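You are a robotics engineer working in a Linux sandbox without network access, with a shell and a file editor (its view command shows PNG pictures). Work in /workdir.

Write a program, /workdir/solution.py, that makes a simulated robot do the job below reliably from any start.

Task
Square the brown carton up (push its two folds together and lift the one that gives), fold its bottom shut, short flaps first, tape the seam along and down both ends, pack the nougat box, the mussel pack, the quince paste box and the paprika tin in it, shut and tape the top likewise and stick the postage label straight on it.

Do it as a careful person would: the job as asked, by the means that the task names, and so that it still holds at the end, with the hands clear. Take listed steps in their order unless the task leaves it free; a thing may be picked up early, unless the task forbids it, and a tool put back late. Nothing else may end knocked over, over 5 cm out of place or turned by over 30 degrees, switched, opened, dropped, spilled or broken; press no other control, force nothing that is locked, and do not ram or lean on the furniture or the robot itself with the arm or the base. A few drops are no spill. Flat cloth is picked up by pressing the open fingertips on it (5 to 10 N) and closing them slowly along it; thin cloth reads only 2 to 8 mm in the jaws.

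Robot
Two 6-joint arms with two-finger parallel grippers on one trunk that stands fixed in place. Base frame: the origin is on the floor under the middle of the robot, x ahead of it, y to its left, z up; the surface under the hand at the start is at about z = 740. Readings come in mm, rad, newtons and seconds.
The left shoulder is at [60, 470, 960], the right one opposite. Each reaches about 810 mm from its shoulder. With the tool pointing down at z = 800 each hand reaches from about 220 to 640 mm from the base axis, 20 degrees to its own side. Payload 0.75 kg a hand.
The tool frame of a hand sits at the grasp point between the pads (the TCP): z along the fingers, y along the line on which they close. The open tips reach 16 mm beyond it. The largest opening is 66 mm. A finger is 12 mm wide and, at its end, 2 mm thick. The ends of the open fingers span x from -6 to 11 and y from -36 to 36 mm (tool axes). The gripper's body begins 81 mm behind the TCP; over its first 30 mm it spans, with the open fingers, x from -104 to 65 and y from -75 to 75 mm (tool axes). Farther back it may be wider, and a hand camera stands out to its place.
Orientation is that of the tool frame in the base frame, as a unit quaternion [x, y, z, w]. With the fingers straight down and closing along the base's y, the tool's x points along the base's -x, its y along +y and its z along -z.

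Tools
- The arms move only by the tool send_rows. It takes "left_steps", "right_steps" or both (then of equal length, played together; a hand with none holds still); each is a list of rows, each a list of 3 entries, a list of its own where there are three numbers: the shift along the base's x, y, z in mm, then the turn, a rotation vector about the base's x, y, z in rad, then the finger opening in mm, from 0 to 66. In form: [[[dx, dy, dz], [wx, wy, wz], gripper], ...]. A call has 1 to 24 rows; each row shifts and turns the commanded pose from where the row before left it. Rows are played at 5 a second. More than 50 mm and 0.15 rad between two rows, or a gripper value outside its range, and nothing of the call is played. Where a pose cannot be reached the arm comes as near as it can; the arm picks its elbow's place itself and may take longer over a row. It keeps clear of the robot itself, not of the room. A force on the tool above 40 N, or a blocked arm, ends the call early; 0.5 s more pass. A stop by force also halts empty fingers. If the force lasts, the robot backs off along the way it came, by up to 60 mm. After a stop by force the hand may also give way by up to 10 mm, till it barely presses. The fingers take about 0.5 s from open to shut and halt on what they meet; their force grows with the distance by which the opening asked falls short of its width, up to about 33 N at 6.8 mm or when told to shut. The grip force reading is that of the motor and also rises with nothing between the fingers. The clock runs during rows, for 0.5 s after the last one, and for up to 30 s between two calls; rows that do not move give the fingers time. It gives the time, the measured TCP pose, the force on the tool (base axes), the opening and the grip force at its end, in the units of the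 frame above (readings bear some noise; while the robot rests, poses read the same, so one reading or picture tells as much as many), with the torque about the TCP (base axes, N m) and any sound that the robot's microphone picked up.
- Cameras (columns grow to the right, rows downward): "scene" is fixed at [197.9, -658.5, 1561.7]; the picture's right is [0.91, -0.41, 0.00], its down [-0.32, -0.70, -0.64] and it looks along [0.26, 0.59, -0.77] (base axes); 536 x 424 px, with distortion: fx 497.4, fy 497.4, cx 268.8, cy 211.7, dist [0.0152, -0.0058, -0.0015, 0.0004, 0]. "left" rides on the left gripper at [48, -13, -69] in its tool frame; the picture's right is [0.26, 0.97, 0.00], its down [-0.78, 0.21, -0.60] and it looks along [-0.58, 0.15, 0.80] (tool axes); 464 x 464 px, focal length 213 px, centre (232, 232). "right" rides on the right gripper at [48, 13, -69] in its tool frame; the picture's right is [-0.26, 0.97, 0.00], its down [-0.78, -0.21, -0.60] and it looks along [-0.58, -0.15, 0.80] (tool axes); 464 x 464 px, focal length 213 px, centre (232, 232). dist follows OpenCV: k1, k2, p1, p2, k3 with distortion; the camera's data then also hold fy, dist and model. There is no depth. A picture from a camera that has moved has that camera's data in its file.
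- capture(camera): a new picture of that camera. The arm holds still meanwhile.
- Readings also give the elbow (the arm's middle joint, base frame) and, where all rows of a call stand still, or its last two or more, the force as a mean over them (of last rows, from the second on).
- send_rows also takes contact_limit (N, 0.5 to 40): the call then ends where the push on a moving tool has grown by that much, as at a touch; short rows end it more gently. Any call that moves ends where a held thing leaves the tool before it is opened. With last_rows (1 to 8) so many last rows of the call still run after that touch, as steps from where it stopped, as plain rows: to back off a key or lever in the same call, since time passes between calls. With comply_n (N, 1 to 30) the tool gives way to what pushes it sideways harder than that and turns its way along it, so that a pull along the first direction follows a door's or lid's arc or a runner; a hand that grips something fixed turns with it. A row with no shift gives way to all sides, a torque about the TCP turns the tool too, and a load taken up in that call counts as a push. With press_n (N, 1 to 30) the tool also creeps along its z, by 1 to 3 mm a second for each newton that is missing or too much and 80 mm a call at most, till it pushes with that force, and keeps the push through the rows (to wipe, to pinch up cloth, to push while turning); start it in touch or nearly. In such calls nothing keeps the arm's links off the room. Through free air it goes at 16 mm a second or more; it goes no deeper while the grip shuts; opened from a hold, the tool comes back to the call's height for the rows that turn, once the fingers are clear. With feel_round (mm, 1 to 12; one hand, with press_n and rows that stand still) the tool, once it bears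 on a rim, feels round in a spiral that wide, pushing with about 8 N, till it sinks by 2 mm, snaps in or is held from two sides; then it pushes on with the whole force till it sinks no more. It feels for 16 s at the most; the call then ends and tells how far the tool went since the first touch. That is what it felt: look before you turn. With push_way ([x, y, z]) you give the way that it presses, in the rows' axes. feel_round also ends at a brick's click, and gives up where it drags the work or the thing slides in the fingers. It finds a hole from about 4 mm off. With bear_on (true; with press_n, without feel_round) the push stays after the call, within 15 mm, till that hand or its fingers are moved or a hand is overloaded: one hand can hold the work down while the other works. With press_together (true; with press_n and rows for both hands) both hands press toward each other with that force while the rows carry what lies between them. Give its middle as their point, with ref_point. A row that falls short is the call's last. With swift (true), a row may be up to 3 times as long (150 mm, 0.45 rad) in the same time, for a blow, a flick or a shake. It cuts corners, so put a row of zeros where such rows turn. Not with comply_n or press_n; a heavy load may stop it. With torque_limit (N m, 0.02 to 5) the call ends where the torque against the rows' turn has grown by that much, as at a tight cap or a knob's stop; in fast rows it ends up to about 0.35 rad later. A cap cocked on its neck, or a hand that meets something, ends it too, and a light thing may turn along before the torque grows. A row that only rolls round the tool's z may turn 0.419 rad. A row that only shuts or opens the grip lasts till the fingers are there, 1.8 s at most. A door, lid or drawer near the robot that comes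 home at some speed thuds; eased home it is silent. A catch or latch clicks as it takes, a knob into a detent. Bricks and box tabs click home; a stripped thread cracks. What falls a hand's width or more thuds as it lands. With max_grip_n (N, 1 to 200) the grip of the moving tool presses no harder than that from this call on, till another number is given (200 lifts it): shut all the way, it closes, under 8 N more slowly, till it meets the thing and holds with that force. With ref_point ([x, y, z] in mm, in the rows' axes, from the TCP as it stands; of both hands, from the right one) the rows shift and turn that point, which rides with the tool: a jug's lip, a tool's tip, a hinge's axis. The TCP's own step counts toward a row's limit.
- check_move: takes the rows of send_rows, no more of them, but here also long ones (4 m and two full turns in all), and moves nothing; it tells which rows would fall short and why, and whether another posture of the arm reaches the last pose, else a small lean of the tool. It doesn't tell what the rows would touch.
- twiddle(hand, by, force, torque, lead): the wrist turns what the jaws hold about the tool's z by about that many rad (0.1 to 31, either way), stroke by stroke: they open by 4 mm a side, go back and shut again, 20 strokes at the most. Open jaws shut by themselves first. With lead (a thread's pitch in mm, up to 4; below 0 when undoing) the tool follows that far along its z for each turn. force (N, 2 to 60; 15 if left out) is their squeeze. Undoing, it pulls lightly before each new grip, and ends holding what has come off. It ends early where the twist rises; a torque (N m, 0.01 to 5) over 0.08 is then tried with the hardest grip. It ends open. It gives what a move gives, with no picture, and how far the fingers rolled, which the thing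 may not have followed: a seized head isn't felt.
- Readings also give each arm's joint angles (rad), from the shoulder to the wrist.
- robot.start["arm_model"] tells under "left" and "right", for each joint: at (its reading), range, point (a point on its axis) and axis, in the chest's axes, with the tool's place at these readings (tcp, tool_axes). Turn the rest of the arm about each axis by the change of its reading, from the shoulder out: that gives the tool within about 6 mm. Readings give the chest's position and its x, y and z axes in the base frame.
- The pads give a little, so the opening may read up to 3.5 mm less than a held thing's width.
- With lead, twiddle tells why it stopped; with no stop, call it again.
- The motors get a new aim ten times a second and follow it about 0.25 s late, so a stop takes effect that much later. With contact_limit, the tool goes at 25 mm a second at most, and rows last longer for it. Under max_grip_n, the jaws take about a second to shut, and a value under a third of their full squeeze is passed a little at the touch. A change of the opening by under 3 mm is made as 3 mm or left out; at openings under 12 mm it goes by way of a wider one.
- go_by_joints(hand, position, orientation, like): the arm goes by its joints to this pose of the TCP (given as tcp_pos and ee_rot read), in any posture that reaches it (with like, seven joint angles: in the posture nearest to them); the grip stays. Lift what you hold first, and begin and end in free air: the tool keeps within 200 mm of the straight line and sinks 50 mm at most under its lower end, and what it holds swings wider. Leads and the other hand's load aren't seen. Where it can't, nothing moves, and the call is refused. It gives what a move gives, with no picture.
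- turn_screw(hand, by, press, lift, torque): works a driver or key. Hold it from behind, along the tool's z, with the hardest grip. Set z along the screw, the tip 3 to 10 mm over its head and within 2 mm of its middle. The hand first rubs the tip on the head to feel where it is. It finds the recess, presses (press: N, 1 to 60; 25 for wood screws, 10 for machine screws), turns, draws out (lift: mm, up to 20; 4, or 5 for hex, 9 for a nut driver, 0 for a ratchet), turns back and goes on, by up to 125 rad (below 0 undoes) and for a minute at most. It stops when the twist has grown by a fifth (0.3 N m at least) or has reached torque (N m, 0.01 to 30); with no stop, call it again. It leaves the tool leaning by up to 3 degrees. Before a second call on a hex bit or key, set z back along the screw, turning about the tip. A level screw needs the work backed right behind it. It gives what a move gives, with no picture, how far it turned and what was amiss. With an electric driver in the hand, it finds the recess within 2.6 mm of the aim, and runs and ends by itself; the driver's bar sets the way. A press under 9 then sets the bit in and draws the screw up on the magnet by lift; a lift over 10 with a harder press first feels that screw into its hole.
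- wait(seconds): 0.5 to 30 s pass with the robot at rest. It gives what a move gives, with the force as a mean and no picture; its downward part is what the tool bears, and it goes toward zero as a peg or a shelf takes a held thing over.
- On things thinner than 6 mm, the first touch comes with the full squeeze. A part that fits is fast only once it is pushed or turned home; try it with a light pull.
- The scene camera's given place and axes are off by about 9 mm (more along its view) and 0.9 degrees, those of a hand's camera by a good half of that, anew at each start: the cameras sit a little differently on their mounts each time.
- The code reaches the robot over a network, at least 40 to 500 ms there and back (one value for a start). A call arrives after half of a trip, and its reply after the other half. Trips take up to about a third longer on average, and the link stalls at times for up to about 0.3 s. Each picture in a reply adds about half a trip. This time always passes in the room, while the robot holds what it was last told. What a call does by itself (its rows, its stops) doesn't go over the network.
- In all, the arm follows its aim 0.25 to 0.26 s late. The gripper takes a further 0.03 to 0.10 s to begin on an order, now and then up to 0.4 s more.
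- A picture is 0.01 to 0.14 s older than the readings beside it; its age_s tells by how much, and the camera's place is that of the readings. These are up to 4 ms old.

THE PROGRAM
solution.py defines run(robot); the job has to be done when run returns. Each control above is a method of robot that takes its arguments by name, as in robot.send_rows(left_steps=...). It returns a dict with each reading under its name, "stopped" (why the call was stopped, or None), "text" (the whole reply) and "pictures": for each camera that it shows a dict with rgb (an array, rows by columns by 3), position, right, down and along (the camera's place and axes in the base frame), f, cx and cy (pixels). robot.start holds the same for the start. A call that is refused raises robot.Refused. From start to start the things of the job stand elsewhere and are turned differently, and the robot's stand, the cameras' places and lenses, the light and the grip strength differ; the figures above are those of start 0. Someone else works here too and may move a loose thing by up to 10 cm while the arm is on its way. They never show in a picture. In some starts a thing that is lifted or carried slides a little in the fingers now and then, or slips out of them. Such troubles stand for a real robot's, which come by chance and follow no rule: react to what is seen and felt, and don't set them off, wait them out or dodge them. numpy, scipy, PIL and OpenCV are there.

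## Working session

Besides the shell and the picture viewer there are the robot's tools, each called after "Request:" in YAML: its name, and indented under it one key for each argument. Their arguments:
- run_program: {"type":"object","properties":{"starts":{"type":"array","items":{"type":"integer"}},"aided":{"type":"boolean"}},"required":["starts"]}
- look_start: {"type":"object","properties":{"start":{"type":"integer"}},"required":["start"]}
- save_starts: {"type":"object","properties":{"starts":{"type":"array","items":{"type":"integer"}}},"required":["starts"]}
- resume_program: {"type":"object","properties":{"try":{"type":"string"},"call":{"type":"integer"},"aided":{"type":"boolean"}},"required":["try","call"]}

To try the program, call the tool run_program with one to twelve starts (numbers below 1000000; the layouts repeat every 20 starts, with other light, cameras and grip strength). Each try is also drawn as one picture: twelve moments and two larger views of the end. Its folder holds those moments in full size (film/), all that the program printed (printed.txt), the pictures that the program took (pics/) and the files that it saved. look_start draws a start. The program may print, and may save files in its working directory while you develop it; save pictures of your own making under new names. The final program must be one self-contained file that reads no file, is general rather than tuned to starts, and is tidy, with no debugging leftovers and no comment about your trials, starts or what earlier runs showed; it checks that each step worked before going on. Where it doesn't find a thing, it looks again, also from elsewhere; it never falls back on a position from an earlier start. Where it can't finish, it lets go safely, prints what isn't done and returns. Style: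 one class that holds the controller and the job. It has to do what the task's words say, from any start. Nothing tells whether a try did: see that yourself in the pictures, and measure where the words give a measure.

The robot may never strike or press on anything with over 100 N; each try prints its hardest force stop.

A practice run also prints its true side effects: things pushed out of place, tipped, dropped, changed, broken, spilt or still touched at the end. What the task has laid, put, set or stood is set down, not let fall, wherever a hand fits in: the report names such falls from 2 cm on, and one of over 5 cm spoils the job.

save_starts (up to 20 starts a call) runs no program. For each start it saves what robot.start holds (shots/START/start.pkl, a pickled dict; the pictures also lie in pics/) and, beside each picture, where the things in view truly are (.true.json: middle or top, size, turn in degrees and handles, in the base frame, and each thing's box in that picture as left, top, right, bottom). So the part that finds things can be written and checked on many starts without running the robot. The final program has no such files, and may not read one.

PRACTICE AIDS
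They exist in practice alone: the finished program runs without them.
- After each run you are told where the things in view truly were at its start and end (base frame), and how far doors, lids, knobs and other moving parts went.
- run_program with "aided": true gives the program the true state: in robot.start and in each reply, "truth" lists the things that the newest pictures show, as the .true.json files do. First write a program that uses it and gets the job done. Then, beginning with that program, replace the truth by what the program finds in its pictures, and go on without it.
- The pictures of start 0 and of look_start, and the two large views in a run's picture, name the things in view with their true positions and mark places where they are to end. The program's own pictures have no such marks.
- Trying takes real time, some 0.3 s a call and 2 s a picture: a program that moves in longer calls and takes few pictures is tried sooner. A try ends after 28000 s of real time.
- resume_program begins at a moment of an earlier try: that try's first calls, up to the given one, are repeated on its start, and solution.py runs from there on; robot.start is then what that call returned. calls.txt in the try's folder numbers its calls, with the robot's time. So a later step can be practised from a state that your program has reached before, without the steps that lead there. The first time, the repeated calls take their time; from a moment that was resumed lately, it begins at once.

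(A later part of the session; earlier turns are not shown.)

```bash
cd /workdir; cat src/30_eyes.py src/35_handling.py
```

```text
    # ------------------------------------------------------------------ looking

    def view(self, camera, picture):
        """A picture with its camera's data, and with the parts that show the robot's arms marked."""
        focal, centre = vec(picture["f"], picture.get("fy", picture["f"])), vec(picture["cx"], picture["cy"])
        pos, rot = vec(*picture["position"]), np.column_stack([picture[axis] for axis in ("right", "down", "along")])
        view = Record(camera=camera, rgb=picture["rgb"], focal=focal, centre=centre, mount=(pos, rot))
        inside = np.ones(view.rgb.shape[:2], np.float32)
        if "dist" in picture:
            lens = np.array([[focal[0], 0, centre[0]], [0, focal[1], centre[1]], [0, 0, 1]]), vec(*picture["dist"])
            view.rgb, inside = cv2.undistort(view.rgb, *lens), cv2.erode(cv2.undistort(inside, *lens), np.ones((7, 7)))
        if camera in SIDE:
            tool_pos, tool_rot = self.read_pose(camera)
            view.mount, view.joints = ((pos - tool_pos) @ tool_rot, tool_rot.T @ rot), self.reading(camera)
        view.pos, view.rot = true_camera(view, self.errors[camera])
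        balls = []
        for hand in SIDE:
            centres, radii, _ = self.balls(hand, self.joints(hand), self.gap(hand))
            upper_arm = np.linspace(shoulder(hand), links(hand, self.joints(hand))[0], 8)
            balls += [np.column_stack([centres, 1.05 * radii + 3]), np.insert(upper_arm, 3, 55, axis=1)]
        balls = np.vstack(balls)
        view.clear = open_sight(view, balls[:, :3], balls[:, 3]) * (inside > 0.99)
        return self.develop(view) if self.white else view

    def develop(self, view):
        view.pos, view.rot = true_camera(view, self.errors[view.camera])
        white, gain = self.white[view.camera]
        view.tone = (tones(view.rgb) - white) * gain
        view.edges = edge_fields(view)
        return view

    def snapshot(self, camera):
        return self.view(camera, self.call("capture", camera=camera)["pictures"][camera])

    def camera_poses(self, hand, eye, rot):
        """The tool poses that put a hand's camera at places."""
        rot = rot @ self.mount[hand][1].T
        return eye - rot @ self.mount[hand][0], rot

    def peek(self, hand, target, azimuth, elevation=55.0, distance=300.0):
        """Takes a picture of target from about that side of it and that far off."""
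        aside, higher, roll = grid([-40, -20, 0, 20, 40], [-12, 0, 12, 24], np.arange(0, 360, 30))
        ways = tilted(np.maximum(90 - elevation - higher, 5), azimuth + aside + 180)
        rot = frame(ways, x=np.cross(ways, Z)) @ spin(Z, roll) @ spin(-X, 16)
        pos, rot = self.camera_poses(hand, target - distance * ways, rot)
        stroke = self.choose(hand, pos[:, None], rot[:, None], np.abs(aside) / 30 + np.abs(higher) / 15, 40, 15)
        self.begin(stroke, busy=self.pushing())
        return self.snapshot(hand)

    def look(self, target, attempt=0, hands=SIDE, distance=300.0):
        """Pictures of a place from the hands that are free and can get there, and from the scene camera."""
        views = []
        for hand in hands:
            if hand not in self.held and not self.push[hand].any():
                azimuth = 180 + SIDE[hand] * (55, 100, 20)[attempt % 3]
                try:
                    views.append(self.peek(hand, target, azimuth, (55, 62, 70)[attempt % 3], distance))
                except RuntimeError:
                    continue
        return views + [self.snapshot("scene")]

    def survey(self):
        """Looks all over the table, and learns from the pictures how the joints and the cameras are off."""
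        self.world["unknown table"] = box((600, 0, TABLE + 40), (2000, 2400, 170))
        self.world["unknown back"] = box((800, 0, TABLE + 110), (400, 2400, 330))
        for hand in SIDE:
            self.mount[hand] = self.view(hand, self.robot.start["pictures"][hand]).mount
            self.by_joints(hand, self.joints(hand))
        self.rest("right")
        views = []
        for hand in SIDE:
            for *eye, x, y, roll in SURVEY[hand]:
                rot = frame(vec(x, y, TABLE) - eye, y=-X) @ spin(Z, roll)
                self.travel(hand, inverse(hand, *self.camera_poses(hand, vec(*eye), rot)))
                views.append(self.snapshot(hand))
            self.rest(hand)
        views.append(self.snapshot("scene"))
        self.errors = calibrate(views, matches(views))
        self.offset = {hand: self.errors[hand][:6] for hand in SIDE}
        self.white = {camera: colour_cast([v for v in views if v.camera == camera]) for camera in CAMERAS}
        del self.world["unknown table"], self.world["unknown back"]
        self.map_table([self.develop(view) for view in views])

    def map_table(self, views):
        """Finds everything on the table."""
        def find(shape, low, high, z, yaws, tries=4):
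            return search(shape, views, low, high, self.table + z, np.arange(*yaws), tries)

        shapes = {name: solid(*GOODS[name]) for name in GOODS}
        fits = {name: find(shape, (180, -250), (720, 500), TRAY, (0, 180, 15)) for name, shape in shapes.items()}
        heights = [refine(shapes[name], fit.place, views, True, 1).place[2] - TRAY for name, fit in fits.items()]
        shapes["label"], shapes["gun"] = label_shape(), gun_shape()
        fits["label"] = find(shapes["label"], (180, -250), (720, 500), TRAY + FEEDER[2], (0, 360, 12))
        heights += [refine(shapes["label"], fits["label"].place, views, True, 1).place[2] - TRAY - FEEDER[2]] * 2
        fits["gun"] = find(shapes["gun"], (250, -850), (680, -250), TRAY + 29, (0, 360, 10))
        self.table = np.median(heights)
        self.world["table"] = box((600, 0, self.table - 50), (2000, 2400, 100))
        for name, fit in fits.items():
            fit = refine(shapes[name], fit.place + (self.table - TABLE) * vec(0, 0, 1, 0), views, first=1)
            self.note(name, shapes[name], fit.place)
        middle = np.mean([self.things[name].place[:2] for name in (*GOODS, "label")], 0)
        for name, size, near in (("board of goods", (235, 330, TRAY), middle),
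                                 ("board of gun", (330, 160, TRAY), self.things["gun"].place[:2])):
            place = find(tray_shape(size), near - 60, near + 60, 0, (0, 180, 6), 8).place
            self.world[name] = box(place[:3] + TRAY / 2 * Z, size, spin(Z, place[3]))
        basin = find(tray_shape((220, 300, 70), "yellow"), (600, -600), (950, 500), 0, (-30, 30, 6))
        if basin.edge > 0.25:
            for name, size in (("basin", (225, 305, 75)), ("basin cloth", (170, 200, 120))):
                self.world[name] = box(basin.place[:3] + size[2] / 2 * Z, size, spin(Z, basin.place[3]))
        leaflet = find(leaflet_shape(), (480, -600), (850, 300), 0, (-30, 30, 5))
        if leaflet.edge > 0.3:
            self.world["leaflet"] = leaflet_box(leaflet.place)
        self.table_edge = find(table_edge_shape(), (100, -200), (400, -199), 0, (0, 1)).place[0]
        self.place_flat(find(flat_shape(), (250, -550), (680, 150), 0, (0, 360, 6)))

    def note(self, name, shape, place):
        """Records where a thing is."""
        self.things[name] = Record(shape=shape, place=place)
        pos, rot = place[:3], spin(Z, place[3])
        if name == "gun":
            self.world.update(gun_boxes(pos, rot))
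        elif name == "label":
            self.world["label"] = box(pos, (*LABEL, 1), rot)
            if pos[2] < self.table + TRAY + FEEDER[2] + 8:
                self.world["feeder"] = box(pos + rot @ vec(26, 0, -FEEDER[2] / 2), FEEDER, rot)
        else:
            self.world[name] = box(pos + shape.boxes[0].centre, 2 * shape.boxes[0].half, rot)

    def grounded(self, name, place):
        """A thing's place, with the height of what it lies on there."""
        if name == "label":
            return place
        floors = [self.world["board of goods"], self.world["board of gun"]]
        raised = self.within(place) or any(box_distance(b, vec(*place[:2], b.centre[2])) < 0 for b in floors)
        return vec(*place[:2], self.table + TRAY * raised + 29 * (name == "gun"), place[3])

    def within(self, place):
        """Whether a place lies, seen from above, within the standing carton's walls."""
        off = np.abs((place[:3] - self.carton.pos) @ self.carton.rot[:, ::2])
        return self.carton.rot[2, 1] > 0.9 and (off < (LENGTH / 2, WIDTH / 2)).all()

    def spot(self, name, views, fell_at=None):
        """Finds a thing again in some views, where it was or not far off; gives how far it has moved, or None."""
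        thing = self.things[name]
        fit = changed(refine(thing.shape, thing.place, views), shape=thing.shape)
        if fit.edge < 0.5 or fit.colour < 0.1:
            near, span = (thing.place[:2], 130) if fell_at is None else (fell_at[:2], 190)
            for shape in sides_up(*GOODS[name]) if name in GOODS and fell_at is not None else [thing.shape]:
                other = search(shape, views, near - span, near + span, thing.place[2], np.arange(0, 360, 12))
                other = changed(refine(shape, self.grounded(name, other.place), views), shape=shape)
                fit = max(fit, other, key=lambda fit: fit.score)
        if fit.edge < 0.38 or fit.colour < 0.1 or fit.score < 0.55:
            return None
        self.note(name, fit.shape, fit.place)
        return norm(fit.place[:2] - thing.place[:2]) + abs(wrap(fit.place[3] - thing.place[3], 180))

    def find_again(self, name, fell_at=None):
        """Looks for a thing from one side after another until it is found."""
        views = []
        for attempt in range(4):
            near = self.things[name].place[:3] if fell_at is None else vec(*fell_at[:2], self.table)
            views += self.look(near, attempt, distance=300 + 30 * attempt)
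            if self.spot(name, views, near if attempt else fell_at) is not None:
                return
        raise RuntimeError(f"the {name} is not to be found")

    def imagine(self, carton):
        self.world.update(carton_boxes(carton))
        for name, b in self.inside.items():
            self.world["carton with " + name] = box(carton.pos + carton.rot @ b.centre, 2 * b.half, carton.rot @ b.rot)

    def believe(self, carton):
        self.carton = carton
        self.imagine(carton)

    def place_flat(self, fit):
        self.believe(Record(pos=fit.place[:3] + BOARD * Z, rot=spin(Z, fit.place[3]), angle=0.0, flaps=np.zeros((2, 4))))

    def see_flat(self):
        """Finds the carton while it lies flat; tells whether it does."""
        near, views = self.carton.pos[:2], []
        for attempt in range(2):
            views += self.look(vec(*near, self.table), attempt, distance=340)
            yaws = heading(self.carton.rot[:, 0]) + np.arange(-48, 49, 6)
            fit = search(flat_shape(), views, near - 130, near + 130, self.table, yaws)
            if fit.edge > 0.42 and fit.colour > 0.2:
                self.place_flat(fit)
                return True
        return False

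    def see_carton(self, guess=None, hands=SIDE, **freedom):
        """Finds the carton, which should be much like the guess."""
        self.believe(set_on(guess or self.carton, self.table))
        views = []
        for attempt, (reach, swing) in enumerate(((64 if len(self.taped) > 1 else 24, 12), (72, 28))):
            views += self.look(self.carton.pos + 30 * Z, attempt, hands, 320)
            carton = self.match_carton([self.carton], views, reach=reach, swing=swing, **freedom)
            if carton.score > (LIKELY if attempt else SURE):
                self.believe(carton)
                return carton
        raise RuntimeError("the carton is not as it should be")

    def check_carton(self, views):
        """Raises an error if the views show the carton elsewhere than it is thought to be.

        Where a closer look has just put the carton back at the same place, that counts.
        """
        def differ(one, other):
            return norm(carton_points(one) - carton_points(other)).mean() > 9

        carton = self.match_carton([self.carton], views, reach=0, swing=0)
        if carton.score < LIKELY and (self.doubted is None or differ(self.doubted, self.carton)):
            other = self.match_carton([self.carton], views, reach=104, swing=20)
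            carton = other if other.score > carton.score + 0.1 else carton
        if carton.score > SURE and differ(carton, self.carton):
            self.doubted = self.carton
            self.believe(carton)
            raise RuntimeError("the carton has moved")

    def see_anyhow(self, before):
        """Finds the carton when it may be as it was before a step, or as it should be after it, or have fallen."""
        guesses = [self.carton] + [before] * (before is not self.carton)
        if any(guess.angle < 60 and abs(guess.rot[2, 1]) < 0.5 for guess in guesses) and self.see_flat():
            return
        guesses = [set_on(changed(guess, angle=max(guess.angle, 45.0)), self.table) for guess in guesses]
        fallen = [set_on(way, self.table) for way in tipped(guesses[-1])]
        freedom = dict(loose={BOTTOM, TOP} - self.taped, shear=20 * (before.flaps[BOTTOM].max() < 60))
        self.world["carton somewhere"] = box(before.pos, (300, 300, 2 * (self.table + 250 - before.pos[2])))
        views = []
        try:
            for attempt, (reach, swing) in enumerate(((48, 12), (96, 28), (136, 44))):
                views += self.look(before.pos * [1, 1, 0] + (self.table + 100) * Z, attempt, distance=360)
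                best = self.match_carton(guesses, views, reach=reach, swing=swing, **freedom)
                if attempt and best.score < SURE:
                    other = self.match_carton(fallen, views, reach=reach, swing=swing)
                    best = other if other.score > best.score + 0.04 else best
                if best.score > (SURE, SURE, LIKELY)[attempt]:
                    self.believe(best)
                    return
        finally:
            del self.world["carton somewhere"]
        raise RuntimeError("the carton is not to be found")

    @staticmethod
    def match_carton(guesses, views, **freedom):
        return max((fit_carton(guess, views, **freedom) for guess in guesses), key=lambda fit: fit.score)
    # ------------------------------------------------------------------ taking things and letting go
    # A stroke that takes a thing begins: over it, close to it, at it, lifted a little, lifted clear.

    def approach(self, name, plan):
        """Brings a hand close to a thing, with a last look on the way; gives the stroke that plan made for it."""
        for _ in range(4):
            stroke = plan()
            self.begin(stroke, busy=self.pushing())
            moved = self.spot(name, [self.snapshot(stroke.hand)])
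            if moved is None:
                self.find_again(name)
            elif moved < 15:
                stroke, before = plan(), stroke
                if stroke.hand == before.hand and np.abs(stroke.q[0] - before.q[0]).max() < 0.6:
                    self.trace([stroke], [1])
                    self.settle(stroke.hand, tolerance=1.5)
                    return stroke
        raise RuntimeError(f"the {name} cannot be got at")

    def set_about(self, *strokes):
        """Takes hands to the starts of strokes at the carton, and makes sure that it has stayed where it was."""
        self.begin(*strokes)
        self.settle(*(stroke.hand for stroke in strokes))
        self.check_carton([self.snapshot(camera) for camera in CAMERAS])

    def pinch_flap(self):
        self.set_grip("right", 0, max_grip_n=200)
        if not 0.8 < self.gap("right") < 8:
            self.set_grip("right", 36)
            raise RuntimeError("the flap was missed")

    def grasp(self, name, stroke, width, force, balls):
        """Goes on to a thing, grips it and lifts it."""
        hand = stroke.hand
        self.trace([stroke], [2], 10)
        if norm(self.pose(hand)[0] - stroke.pos[2]) > 9:
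            raise RuntimeError(f"the fingers did not get round the {name}")
        self.settle(hand)
        self.set_grip(hand, 0, 5, max_grip_n=force)
        if abs(self.gap(hand) - width) > 4.5:
            self.set_grip(hand, stroke.opening)
            raise RuntimeError(f"the {name} was missed")
        self.held[hand], self.load[hand] = name, balls
        self.homes.setdefault(name, (stroke, self.things[name]))
        self.world = {key: b for key, b in self.world.items() if not key.startswith(name)}
        self.trace([stroke], [3], 6)
        self.trace([stroke], [4], 15)

    def let_go(self, hand, opening):
        self.homes.pop(self.held[hand])
        self.set_grip(hand, opening, 4)
        self.unload(hand)

    def unload(self, hand):
        self.load[hand], self.point[hand] = np.zeros((0, 4)), TIP
        return self.held.pop(hand)

    def put_back(self, hand):
        """Sets what a hand holds down where it was taken from."""
        name = self.held[hand]
        stroke, thing = self.homes[name]
        self.travel(hand, stroke.q[4], pace=0.7)
        self.trace([stroke], [3])
        self.settle(hand)
        self.glide({hand: [(stroke.pos[2] - 3 * Z, stroke.rot[2])]}, 6)
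        self.let_go(hand, stroke.opening)
        self.note(name, thing.shape, thing.place)
        self.trace([stroke], [1, 0])

    def withdraw(self, hand):
        """Stops a hand pushing or pinching, and backs it off by the freest way."""
        if self.push[hand].any():
            self.press({hand: np.zeros(3)}, 2)
        if hand not in self.held:
            self.point[hand] = TIP
        if hand not in self.held and self.gap(hand) > 1.5 and self.grip[hand] < OPEN:
            self.set_grip(hand, min(self.gap(hand) + 25, OPEN))
        pos, rot = self.goal(hand)
        if self.clearance(hand, self.joints(hand)) > 30:
            return
        back = -rot[:, 2]
        ways = unit(np.array([Z, back, Z + back, Z + 2 * back * [1, 1, 0], 3 * Z + back]))
        q = inverse(hand, pos + ways[:, None] * np.linspace(5, 70, 14)[:, None], np.broadcast_to(rot, (5, 14, 3, 3)),
                    self.aim[hand][4] + self.offset[hand][4] < 0)
        room = self.clearance(hand, np.nan_to_num(q))
        merit = np.where(np.isnan(q).any((1, 2)), -np.inf, (room + 4 * np.minimum(room, 0)).mean(-1) + 6 * ways[:, 2])
        self.shift(hand, 70 * ways[np.argmax(merit)], step=15)

    def free_hands(self):
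        """Gets both hands clear and empty; gives the things that have slipped from them, and where."""
        lost = [(self.tip(hand), self.unload(hand)) for hand in list(self.held)
                if self.held[hand] != "label" and self.gap(hand) < 10]
        for step in (self.withdraw, self.withdraw, self.put_back):
            for hand in ("right", "left"):
                if step == self.withdraw or hand in self.held:
                    with suppress(*self.troubles):
                        step(hand)
        return lost

    def attempt(self, step, *arguments):
        """Tries a step; where it fails, frees the hands and looks how things stand."""
        before, readings = self.carton, self.now
        try:
            step(*arguments)
        except self.troubles as trouble:
            print(f"{step.__name__}: {trouble}")
            if self.now is readings:
                return
            for point, name in self.free_hands():
                self.find_again(name, point)
            self.see_anyhow(before)
```

```bash
cd /workdir; cat src/40_places.py src/70_pack.py src/80_label.py src/90_job.py; cat src/17_fit.py
```

```text
    # ------------------------------------------------------------------ finding room for the carton

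    def room_for(self, points):
        """How far sets of points stay from the other things, and from hanging too far over the table's edge."""
        room = np.where(points[..., 2] < self.table + 15, points[..., 0] - self.table_edge + 40, 100)
        for name, b in self.world.items():
            if not name.startswith(("carton", "table")):
                room = np.minimum(room, box_distance(b, points))
        return room.min(-1)

    def strain(self, plan, carton):
        """How hard it would be to carry out a plan with the carton there."""
        room = self.room_for(carton_points(carton))
        self.imagine(carton)
        try:
            return sum(stroke.strain for stroke in plan(carton)) + 0.2 * max(25 - room, 0) if room > -3 else np.inf
        except RuntimeError:
            return np.inf
        finally:
            self.imagine(self.carton)

    def best_place(self, plan, usual, spread):
        """The carton at the place (x, y, yaw) that suits a plan best, here or about the usual one, and the strain there."""
        points = carton_points(put_at(self.carton, 0, 0, 0))
        here = vec(*self.carton.pos[:2], usual[2] + wrap(heading(self.carton.rot[:, 0]) - usual[2], 180))
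        best, least, spread = here, self.strain(plan, self.carton), vec(*spread)
        for turn_of_search in range(12):
            wide = np.isinf(least) or not turn_of_search
            places = self.rng.normal(size=(900, 3)) * spread * np.linspace(0, 1, 900)[:, None] ** 0.25
            places += np.array([usual, usual, here] * 300) if wide else best
            room = self.room_for(placed(points, np.insert(places, 2, 0, axis=1)))
            for place in places[room > 3][:40 if wide else 16]:
                strain = self.strain(plan, put_at(self.carton, *place))
                if strain < least:
                    best, least = place, strain
            spread = spread * (1 if np.isinf(least) else 0.6)
            if spread[1] < 8:
                break
        if np.isinf(least):
            raise RuntimeError("there is no room to work on the carton")
        return best, least

    def bring(self, plan, move, usual, spread=(35, 60, 10), slack=2.5):
        """Moves the carton until it stands well for a plan."""
        place, least = self.best_place(plan, usual, spread)
        for attempt in range(7):
            if self.strain(plan, self.carton) < least + slack + attempt:
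                return
            self.attempt(move, put_at(self.carton, *place))

    def reach_toward(self, plan, target):
        """Plans to move the carton to a target, or else as near as it can go; gives where to, and the strokes."""
        def to_go(carton):
            return norm(carton.pos - target.pos) + 150 * norm(rotvec(carton.rot @ target.rot.T))

        def room(carton):
            return min(self.room_for(carton_points(on_the_way(self.carton, carton, part))) for part in (0.25, 0.5, 0.75, 1))

        stops = [on_the_way(self.carton, target, part) for part in (1, 0.75, 0.5, 0.3)]
        stops += [put_at(stop, *vec(*stop.pos[:2], heading(stop.rot[:, 0])) + self.rng.normal(size=3) * (25, 25, 5))
                  for stop in stops * 12]
        least = min(room(self.carton), 2) - 2
        for there in sorted(stops, key=to_go):
            if to_go(there) < 0.85 * to_go(self.carton) and room(there) > least:
                with suppress(RuntimeError):
                    return there, plan(self.carton, there)
        raise RuntimeError("the carton cannot be moved there")

    def plan_drag(self, carton, target, hands=SIDE):
        """A fingertip of each hand presses on top of the carton; the right one alone can shift it, but not turn it."""
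        strokes, tops = [], [top_spots(on_the_way(carton, target, part)) for part in (0, 0, 0, 0.5, 1, 1)]
        off = tops[0] - tops[0].mean(0)
        cost = (norm(off).max() - norm(off)) / 60 if len(hands) > 1 else norm(off)
        for hand in hands:
            rot, tilt, _, _ = tool_options([5, 18, 28, 37, 46], heading(carton.pos - shoulder(hand)) + np.arange(-80, 81, 20))
            i, k = grid(np.arange(len(rot)), np.arange(len(off)))
            pos = np.stack([touching(top[k] + z * Z, Z, rot[i]) for top, z in zip(tops, (50, 8, 0, 0, 0, 60))], 1)
            strokes.append(self.choose(hand, pos, rot[i, None], tilt[i] / 15 + cost[k], 15, opening=0,
                                       touch=("table", "carton", "board"), beside=strokes and strokes[0]))
            taken = off[k[strokes[-1].index]]
            cost = np.where(norm(off - taken) > 100, norm(off + taken) / 50, np.inf)
        return strokes

    def drag(self, target):
        """Slides the flat or the shut carton over the table under the fingertips."""
        try:
            there, strokes = self.reach_toward(self.plan_drag, target)
        except RuntimeError:
            there, strokes = self.reach_toward(lambda *ends: self.plan_drag(*ends, ["right"]),
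                                               changed(target, rot=self.carton.rot))
        hands = [stroke.hand for stroke in strokes]
        self.set_about(*strokes)
        self.trace(strokes, [1])
        self.settle(*hands)
        self.trace(strokes, [2], 3, pushes=dict.fromkeys(hands, -(11 if self.inside else 5) * Z))
        self.trace(strokes, [3, 4], 8)
        self.believe(there)
        self.press(dict.fromkeys(hands, np.zeros(3)), 2)
        self.trace(strokes, [5])
        if there.angle < 20:
            self.see_anyhow(there)
        else:
            self.see_carton()

    def plan_carry(self, carton, target):
        end, poses, costs = upper_end(carton), [], []
        side, skew, roll = grid([-40, -20, 0, 20, 40], [-45, -30, -15, 0, 15, 30, 45], [0, 180])
        for index in (FRONT, BACK):
            path = []
            for part, lift, back in ((0, 0, 40), (0, 0, 0), (0, 6, 0), (0.33, 6, 0), (0.67, 6, 0), (1, 6, 0), (1, 0, 0),
                                     (1, 0, 45)):
                f = flap(on_the_way(carton, target, part), end, index)
                rot = astride(f, skew, roll)
                pos = f.hinge + f.way * (FLAP - 12) + f.out * BOARD / 2 + np.outer(side, f.along)
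                path.append((pos + lift * Z - back * rot[..., 2], rot))
            poses.append(stacked(path))
            costs.append(crowding("right", *path[1], carton) + np.abs(skew) / 30 + np.abs(side) / 30)
        pos, rot = map(np.concatenate, zip(*poses))
        return self.choose("right", pos, rot, np.concatenate(costs), opening=36, ignore=("carton",))

    def carry(self, target):
        """Moves the open carton by one of its long flaps."""
        there, stroke = self.reach_toward(self.plan_carry, target)
        self.set_about(stroke)
        self.trace([stroke], [1], 15)
        self.pinch_flap()
        self.trace([stroke], range(2, 7), 15)
        self.believe(there)
        self.set_grip("right", 36)
        self.trace([stroke], [7])
        self.see_carton(loose=[upper_end(there)], shear=10 * (there.flaps[BOTTOM].max() < 60))
    # ------------------------------------------------------------------ packing

    def plan_spread(self, carton):
        """Each hand bends a long flap outward, so that a hand fits in."""
        strokes = []
        for hand, index in long_sides(carton).items():
            inward, start = SIDE[hand] * lid(carton)[2], np.clip(carton.flaps[TOP, index], -30, 25)
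            rot, tilt, _, roll = tool_options([15, 22, 30, 38, 46], heading(inward) + np.arange(-75, 76, 15))
            across = np.degrees(np.arctan2(rot[..., 2] @ inward, -rot[:, 2, 2]))
            pos = [on_flap(flap(carton, TOP, index, angle), -1, rot)
                   for angle in np.r_[start + 15, start + 15, np.linspace(start, -95, 7)]]
            pos = [pos[0] + 50 * Z, *pos[1:], pos[-1] + 60 * Z - 15 * inward, pos[-1] + 110 * Z]
            cost = np.where(across < 39, (tilt + across) / 20 + 2 * (roll == 0), np.inf)
            strokes.append(self.choose(hand, np.stack(pos, 1), rot[:, None], cost, 12, 0, opening=0,
                                       ignore=(f"carton flap {TOP}{index}",), beside=strokes and strokes[0]))
        return strokes

    def spread(self):
        strokes = self.plan_spread(self.carton)
        self.set_about(*strokes)
        self.trace(strokes, [1], 20)
        self.trace(strokes, range(2, 9), 10)
        self.call("wait", seconds=3)
        self.believe(folded(self.carton, TOP, {FRONT: -52, BACK: -52}))
        self.trace(strokes, [9, 10], 15)
        self.see_carton(loose=[TOP])

    def size_of(self, name):
        return 2 * self.things[name].shape.boxes[0].half

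    def plan_move(self, hand, name, place, grips, there=None, turning=None, heights=()):
        """Takes a thing at its place by one of some grips, and sets it down there, turned so, from some heights."""
        path = [(there + (turning @ grips.held_pos[..., None])[..., 0] + height, turning @ grips.held_rot) for height in heights]
        if place is not None:
            path = [(placed(grips.pos, place) + z * Z, spin(Z, place[3]) @ grips.rot) for z in (85, 25, 0, 15, 70)] + path
        width = self.size_of(name)[1]
        stroke = self.choose(hand, *stacked(path), grips.cost, 12, -4, leap=[4] * (len(path) > 5),
                             opening=min(width + 10, OPEN), touch=(name, "table", "board", f"carton flap {BOTTOM}"))
        return changed(stroke, grip=picked(grips, stroke.index), opening=min(width + 22, OPEN))

    def plan_pack(self, carton, name, hand, place=None):
        """Things at the ends go in leaning about their inner lower edge, to keep the hand off the short flaps."""
        (_, ahead, left), size, way = lid(carton), self.size_of(name), np.sign(SLOTS[name][0])
        grips = box_grips(size, [-16, -8, 0, 8, 16], [-16, -8, 0, 8, 16])
        i, lean, yaw = grid(np.arange(len(grips.pos)), [12, 16, 20, 24] if way else [0], [0, 180])
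        leaning, half = spin(left, -way * lean), way * size[1] / 2 * ahead
        return self.plan_move(hand, name, place, changed(picked(grips, i), cost=grips.cost[i] + lean / 8),
                              self.slot(carton, name)[:3] - half + leaning @ half,
                              leaning @ spin(Z, heading(left) + yaw),
                              [z * Z - way * inward * ahead for z, inward in ((195, 8), (110, 8), (30, 4), (0, 0))])

    def plan_relay(self, hand, name, spot=None):
        """Takes a thing however it can be reached, to set it down at a spot."""
        size, place = self.size_of(name), self.things[name].place
        grips = box_grips(size, np.arange(-48, 49, 12), vec(-0.2, 0, 0.2) * size[0], np.arange(-20, 21, 10), [-16, 0, 16])
        if spot is None:
            return self.plan_move(hand, name, place, grips)
        i, yaw = grid(np.arange(len(grips.pos)), [0, 180])
        return self.plan_move(hand, name, place, picked(grips, i), spot[:3], spin(Z, spot[3] + yaw), np.outer([70, 35, 12, -3], Z))

    def slot(self, carton, name):
        """The place for a thing in the carton: its own, or where that is too small for it, on top of what is there."""
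        (_, ahead, left), size = lid(carton), self.size_of(name)
        along, aside = SLOTS[name]
        aside = np.sign(aside) * min(abs(aside), (WIDTH - size[0]) / 2 - 4)
        place = vec(*(carton.pos + along * ahead + aside * left)[:2], self.table + 2 * BOARD, heading(left))
        footprint = placed(plane(*np.outer(size[:2], np.linspace(-0.46, 0.46, 7)), 10).reshape(-1, 3), place)
        for b in self.inside.values():
            if box_distance(b, (footprint - carton.pos) @ carton.rot).min() < 0 and not along:
                return vec(*(carton.pos + np.clip(carton.rot @ b.centre @ left, -30, 30) * left)[:2],
                           place[2] + 2 * b.half[2], place[3])
        return place

    def meeting_spots(self):
        """Spots of the table where the left hand could leave a thing for the right one, and how bad each is."""
        points = plane(np.arange(max(self.table_edge + 45, 240), 560, 15), np.arange(-260, 260, 15), self.table).reshape(-1, 3)
        bad = sum(np.maximum(norm((points - shoulder(hand))[:, :2]) - reach, 0) / 15
                  for hand, reach in (("left", 610), ("right", 560)))
        for height, wanted in ((20, 80), (70, 80), (110, 110), (150, 110)):
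            room = [box_distance(b, points + height * Z) for name, b in self.world.items()
                    if not name.startswith(("table", "board"))]
            bad = bad + np.maximum(wanted - np.min(room, 0), 0) / 15
        rim = np.abs(self.on_board(points))
        return points, bad + np.maximum(35 - rim, 0) / 3

    def on_board(self, points):
        """How far points lie within the rim of the goods' board, seen from above."""
        board = self.world["board of goods"]
        return -box_distance(changed(board, half=board.half + 1000 * Z), points)

    def meeting_spot(self, hand, name):
        """The place where a hand best leaves a thing for the right one to pack, or None."""
        (points, bad), edges = self.meeting_spots(), self.things[name].shape.edges[:, :3]
        i, yaw = grid(np.argsort(bad)[:200], np.arange(0, 180, 15))
        places = np.column_stack([points[i], yaw])
        within = self.on_board(placed(edges, places))
        places[:, 2] += TRAY * (within.min(-1) > 0)
        good = ((within.min(-1) > 0) | (within.max(-1) < -8)) & (self.room_for(placed(edges, places) + 20 * Z) > 17)
        best, least = None, np.inf
        for count, place in enumerate(places[good][np.argsort((bad[i] + 2 * self.rng.random(len(i)))[good])][:200]):
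            if count > 25 and least < np.inf:
                break
            with suppress(RuntimeError):
                strain = self.plan_pack(self.carton, name, "right", place).strain + self.plan_relay(hand, name, place).strain
                if strain < least:
                    best, least = place, strain
        return best

    def move_good(self, name, plan, place):
        stroke, size = self.approach(name, plan), self.size_of(name)
        hand, grip = stroke.hand, stroke.grip
        self.grasp(name, stroke, size[1], 15, fill(box((size[2] / 2 * Z - grip.held_pos) @ grip.held_rot, size, grip.held_rot.T), 12))
        self.travel(hand, stroke.q[5], pace=0.8)
        for j, step in ((6, 20), (7, 12)):
            self.trace([stroke], [j], step)
            self.settle(hand)
        self.trace([stroke], [8], 6)
        self.let_go(hand, min(size[1] + 10, OPEN))
        self.note(name, self.things[name].shape, place)
        self.trace([stroke], [7, 6, 5], 15)
        if self.spot(name, [self.snapshot(hand)]) is None:
            self.find_again(name)

    def easiest(self, plan):
        """The stroke of the hand that can best carry out a plan, or None."""
        strokes = []
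        for hand in SIDE:
            with suppress(RuntimeError):
                strokes.append(plan(hand))
        return min(strokes, key=lambda stroke: stroke.strain, default=None)

    def pack_next(self):
        """Takes a thing to the carton, or to where the hand that reaches into the carton can take it.

        The things for the carton's ends go in first; one that is not yet due is moved only to make way.
        """
        waiting = [name for name in GOODS if name not in self.inside]
        due = [name for name in waiting if SLOTS[name][0]] or waiting[:1]
        for name in due + [name for name in waiting if name not in due + self.passed]:
            def plan(hand):
                return self.plan_pack(self.carton, name, hand, self.things[name].place)

            packing = name in due and self.easiest(plan)
            if not packing or (packing.strain > 12 and name not in self.passed):
                taking = self.easiest(lambda hand: self.plan_relay(hand, name))
                spot = self.meeting_spot(taking.hand, name) if taking else None
                if spot is not None:
                    self.move_good(name, lambda: self.plan_relay(taking.hand, name, spot), spot)
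                    self.passed.append(name)
                    return
            if packing:
                self.move_good(name, lambda: plan(packing.hand), self.slot(self.carton, name))
                self.see_carton(loose=[TOP], hands=[packing.hand])
                return
        raise RuntimeError(f"no hand can take the {due[0]}")

    def pack(self):
        def whole_plan(carton):
            strokes = [self.plan_pack(carton, name, "right") for name in list(GOODS)[:2]]
            return strokes + [Record(strain=2 * self.meeting_spots()[1].min())]

        for _ in range(3):
            if self.carton.flaps[TOP, [FRONT, BACK]].max() > -30:
                self.bring(self.plan_spread, self.carry, (380, -150, -20))
                self.attempt(self.spread)
        if not self.inside:
            self.bring(whole_plan, self.carry, (380, -280, -10), (35, 70, 15))
        for _ in range(24):
            self.attempt(self.pack_next)
            for name in GOODS:
                if name not in self.inside and self.within(self.things[name].place):
                    b, carton = self.world.pop(name), self.carton
                    self.inside[name] = box((b.centre - carton.pos) @ carton.rot, 2 * b.half, carton.rot.T @ b.rot)
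            self.imagine(self.carton)
            if len(self.inside) == len(GOODS):
                return
        raise RuntimeError("not all things are in the carton")
    # ------------------------------------------------------------------ labelling

    def plan_label(self, carton):
        """Pinches a corner of the label's free end and lays it lengthwise on a long flap, hanging end first."""
        (top, ahead, left), place = lid(carton), self.things["label"].place
        azimuth, roll, yaw, along, steeper = grid([-75, -65, -55, -45, 45, 55, 65, 75], [0, 180], [0, 180],
                                                  [-32, -16, 0, 16, 32], [0, 7, 14])
        taking, laying = (frame(tilted(65 - part * steeper, azimuth), y=Z) @ spin(Z, roll) for part in (0, 1))
        side, back = np.outer(-np.sign(azimuth), Y), -unit(taking[..., 2] * [1, 1, 0])
        corner = (13 - LABEL[0] / 2) * X + (LABEL[1] / 2 - 15) * side
        path = [(placed(corner - taking @ TIP + off, place), spin(Z, place[3]) @ taking) for off in
                (60 * back + 35 * Z, 32 * back, 0, 10 * Z - 15 * X, 130 * Z - 30 * X)]
        turning = spin(Z, heading(ahead) + yaw)
        middle = top + (turning @ (31 * side + np.outer(along, X))[..., None])[..., 0]
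        offs = [z * Z - inward * unit(corner) for z, inward in ((120, 16), (85, 16), (65, 16), (45, 10), (25, 4), (10, 1), (0, 0))]
        path += [(middle + 3 * Z + (turning @ (corner - laying @ TIP + off)[..., None])[..., 0], turning @ laying)
                 for off in offs + [35 * back + 2 * Z, 65 * back + 60 * Z]]
        cost = (75 - np.abs(azimuth)) / 10 + np.abs(along) / 12 + steeper / 4
        stroke = self.easiest(lambda hand: self.choose(hand, *stacked(path), cost, 8, -5, leap=[4], opening=20,
                                                       ignore=("label",), touch=("carton",)))
        if not stroke:
            raise RuntimeError("no hand can take the label to the carton")
        return changed(stroke, opening=26, place=vec(*middle[stroke.index], heading(ahead) + yaw[stroke.index]))

    def lay_label(self):
        stroke = self.approach("label", lambda: self.plan_label(self.carton))
        hand, (place, rot) = stroke.hand, (self.things["label"].place, stroke.rot[2])
        hanging = box((place[:3] - 35 * Z - stroke.pos[2]) @ rot, (90, LABEL[1], 70), rot.T @ spin(Z, place[3]))
        self.grasp("label", stroke, 0, 200, fill(hanging, 20))
        self.travel(hand, stroke.q[5], pace=0.4)
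        self.settle(hand)
        self.trace([stroke], range(6, 12), 6)
        self.let_go(hand, 12)
        self.trace([stroke], [12], 5)
        self.trace([stroke], [13])
        self.things["label"] = Record(shape=label_shape("card"), place=stroke.place)
        self.see_carton()
        self.find_again("label")

    def plan_dab(self):
        """A fingertip presses the label down spot by spot, from its middle outward."""
        place = self.things["label"].place
        marks = [(x, y, z) for x in (0, 24, 48, -24, -48) for y in (0, -28, 28) for z in (12, 0)]
        points = placed(np.array([(0, 0, 70)] + marks + [(0, 0, 70)], float), place)
        rot, tilt, _, _ = tool_options([10, 25, 40], place[3] + vec(-90, 90))
        pos = np.stack([touching(point, Z, rot) for point in points], 1)
        return self.choose("right", pos, rot[:, None], tilt / 20, opening=0, touch=("carton", "label"))

    def dab(self):
        stroke = self.plan_dab()
        self.begin(stroke)
        for j in range(1, len(stroke.pos) - 1, 2):
            self.trace([stroke], [j])
            self.trace([stroke], [j + 1], 6, pushes={"right": -4 * Z})
            self.trace([stroke], [j], pushes={"right": np.zeros(3)})
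        self.trace([stroke], [-1])
        self.see_carton()
        self.find_again("label")

    def labelled(self):
        off = np.abs((self.things["label"].place[:3] - self.carton.pos) @ self.carton.rot[:, ::2])
        return (off < (HALF_LONG, HALF_WIDE)).all()

    def stick_label(self):
        for _ in range(4):
            if not self.labelled():
                self.bring(lambda carton: [self.plan_label(carton)], self.drag, (370, -130, -10), (35, 60, 15), 5)
                self.attempt(self.lay_label)
        if not self.labelled():
            raise RuntimeError("the label is not on the carton")
        self.attempt(self.dab)
        if abs(wrap(self.things["label"].place[3] - heading(lid(self.carton)[1]), 180)) > 8:
            raise RuntimeError("the label sits askew")
    # ------------------------------------------------------------------ the job

    def steps(self):
        return {"looking over the table": self.survey,
                "squaring the carton up": self.square_up,
                "shutting and taping its bottom": lambda: self.shut(BOTTOM),
                "turning it over": self.turn_over,
                "packing it": self.pack,
                "shutting and taping its top": lambda: self.shut(TOP),
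                "sticking the label on": self.stick_label}

    def work(self):
        steps = self.steps()
        try:
            for name in list(steps):
                steps[name]()
                del steps[name]
        except self.troubles as trouble:
            print(f"Stopped, as {trouble}. Not done: {', '.join(steps)}.")
        self.free_hands()
        for hand in SIDE:
            with suppress(*self.troubles):
                self.rest(hand)


def run(robot):
    Packer(robot).work()


def carton_shape(carton):
    """The edges of a carton as it is folded, with its origin below its middle at zero height."""
    carton, edges = changed(carton, pos=carton.pos * Z), []
    for index in range(4):
        w = wall(carton, index)
        corners = w.middle + np.outer([-0.5, 0.5, 0.5, -0.5], w.along * w.length)
        corners += np.outer([-1, -1, 1, 1], carton.rot[:, 1] * HINGE[index])
        edges += [strokes(corners + face, np.roll(corners, 1, 0) + face, 14) for face in (0, BOARD * w.out)]
        edges += [flap_edges(carton, end, index, rim=carton.flaps[end, index] < 80 or index % 2) for end in (BOTTOM, TOP)]
    return Record(boxes=list(carton_boxes(carton).values()), edges=np.vstack(edges), spots=np.zeros((0, 9)))


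def flap_edges(carton, end, index, angle=None, rim=True):
    """The edges of both faces of a flap; the rim of a long flap that is shut may lie under tape."""
    f = flap(carton, end, index, angle)
    root = f.hinge + np.outer((-0.5, 0.5), f.along * f.length)
    edge = root + FLAP * f.way
    starts, ends = np.array([root[0], edge[1], edge[0]][:2 + rim]), np.array([edge[0], root[1], edge[1]][:2 + rim])
    return np.vstack([strokes(starts + face, ends + face, 14) for face in (0, BOARD * f.out)])


def fit_flaps(carton, end, views):
    """The carton with the flaps of one end at the angles at which their edges show best."""
    angles = np.arange(-69, 118, 3.0)
    for index in (FRONT, BACK, RIGHT, LEFT):
        if index % 2 and carton.flaps[end, [FRONT, BACK]].max() > 35:
            break
        edges = np.array([flap_edges(carton, end, index, angle) for angle in angles])
        others = [b for name, b in carton_boxes(carton).items() if name != f"carton flap {end}{index}"]
        score = 0.07 * np.exp(-((angles - carton.flaps[end, index]) / 20) ** 2)
        for view in views:
            votes, known = edge_votes(view, edges[..., :3], edges[..., 3:], 1)
            score += ((votes - 0.15 * known) * ~hidden(edges[..., :3], view.pos, others)).mean(-1) / len(views)
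        carton = folded(carton, end, {index: angles[np.argmax(score)]})
    return carton


def fit_carton(guess, views, reach=24.0, swing=12.0, loose=(), shear=0.0):
    """The carton that fits the views best near a guess, and how well it fits.

    Where one of the ends in loose is up, its flaps may stand at other angles than guessed. The
    folds may be off by up to shear degrees.
    """
    def at(carton, place):
        return changed(turned(carton, spin(Z, place[3])), pos=place[:3] + carton.pos * Z)

    def polish(carton, first):
        fit = refine(carton_shape(carton), vec(*carton.pos[:2], 0, 0), views, first=first)
        return changed(at(carton, fit.place), score=fit.edge)

    def sheared(carton, by):
        lowest = carton_points(carton)[:, 2].min()
        carton = changed(carton, angle=carton.angle + by)
        carton = turned(carton, spin(Z, by / 3 * carton.rot[2, 1]))
        return changed(carton, pos=carton.pos + (lowest - carton_points(carton)[:, 2].min()) * Z)

    shifts, starts = np.arange(-reach, reach + 1, 8.0), []
    places = np.column_stack(grid(guess.pos[0] + shifts, guess.pos[1] + shifts, [0], np.arange(-swing, swing + 1, 4.0)))
    places = places[norm(places[:, :2] - guess.pos[:2]) < reach + 6]
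    for by in np.arange(-(shear // 10), shear // 10 + 1) * 10:
        carton = sheared(guess, by)
        shape = carton_shape(carton)
        shape.edges = shape.edges[::3]
        edge = agreement(shape, places, views, 0, vec(*guess.pos[:2], 0, 0))[0]
        for _ in range(3):
            place = places[np.argmax(edge)]
            starts.append((edge.max(), at(carton, place)))
            edge[(norm(places[:, :2] - place[:2]) < 14) & (np.abs(places[:, 3] - place[3]) < 9)] = -1
    fits = []
    for _, carton in sorted(starts, key=lambda start: -start[0])[:3]:
        carton = polish(carton, 0)
        for step in (4.0, 1.5):
            if upper_end(guess) in loose and abs(guess.rot[2, 1]) > 0.9:
                carton = fit_flaps(changed(carton, flaps=guess.flaps), upper_end(guess), views)
            carton = max([polish(sheared(carton, by), 1) for by in ((0, -step, step) if shear else (0,))],
                         key=lambda fit: fit.score)
        fits.append(carton)
    return max(fits, key=lambda fit: fit.score)
```

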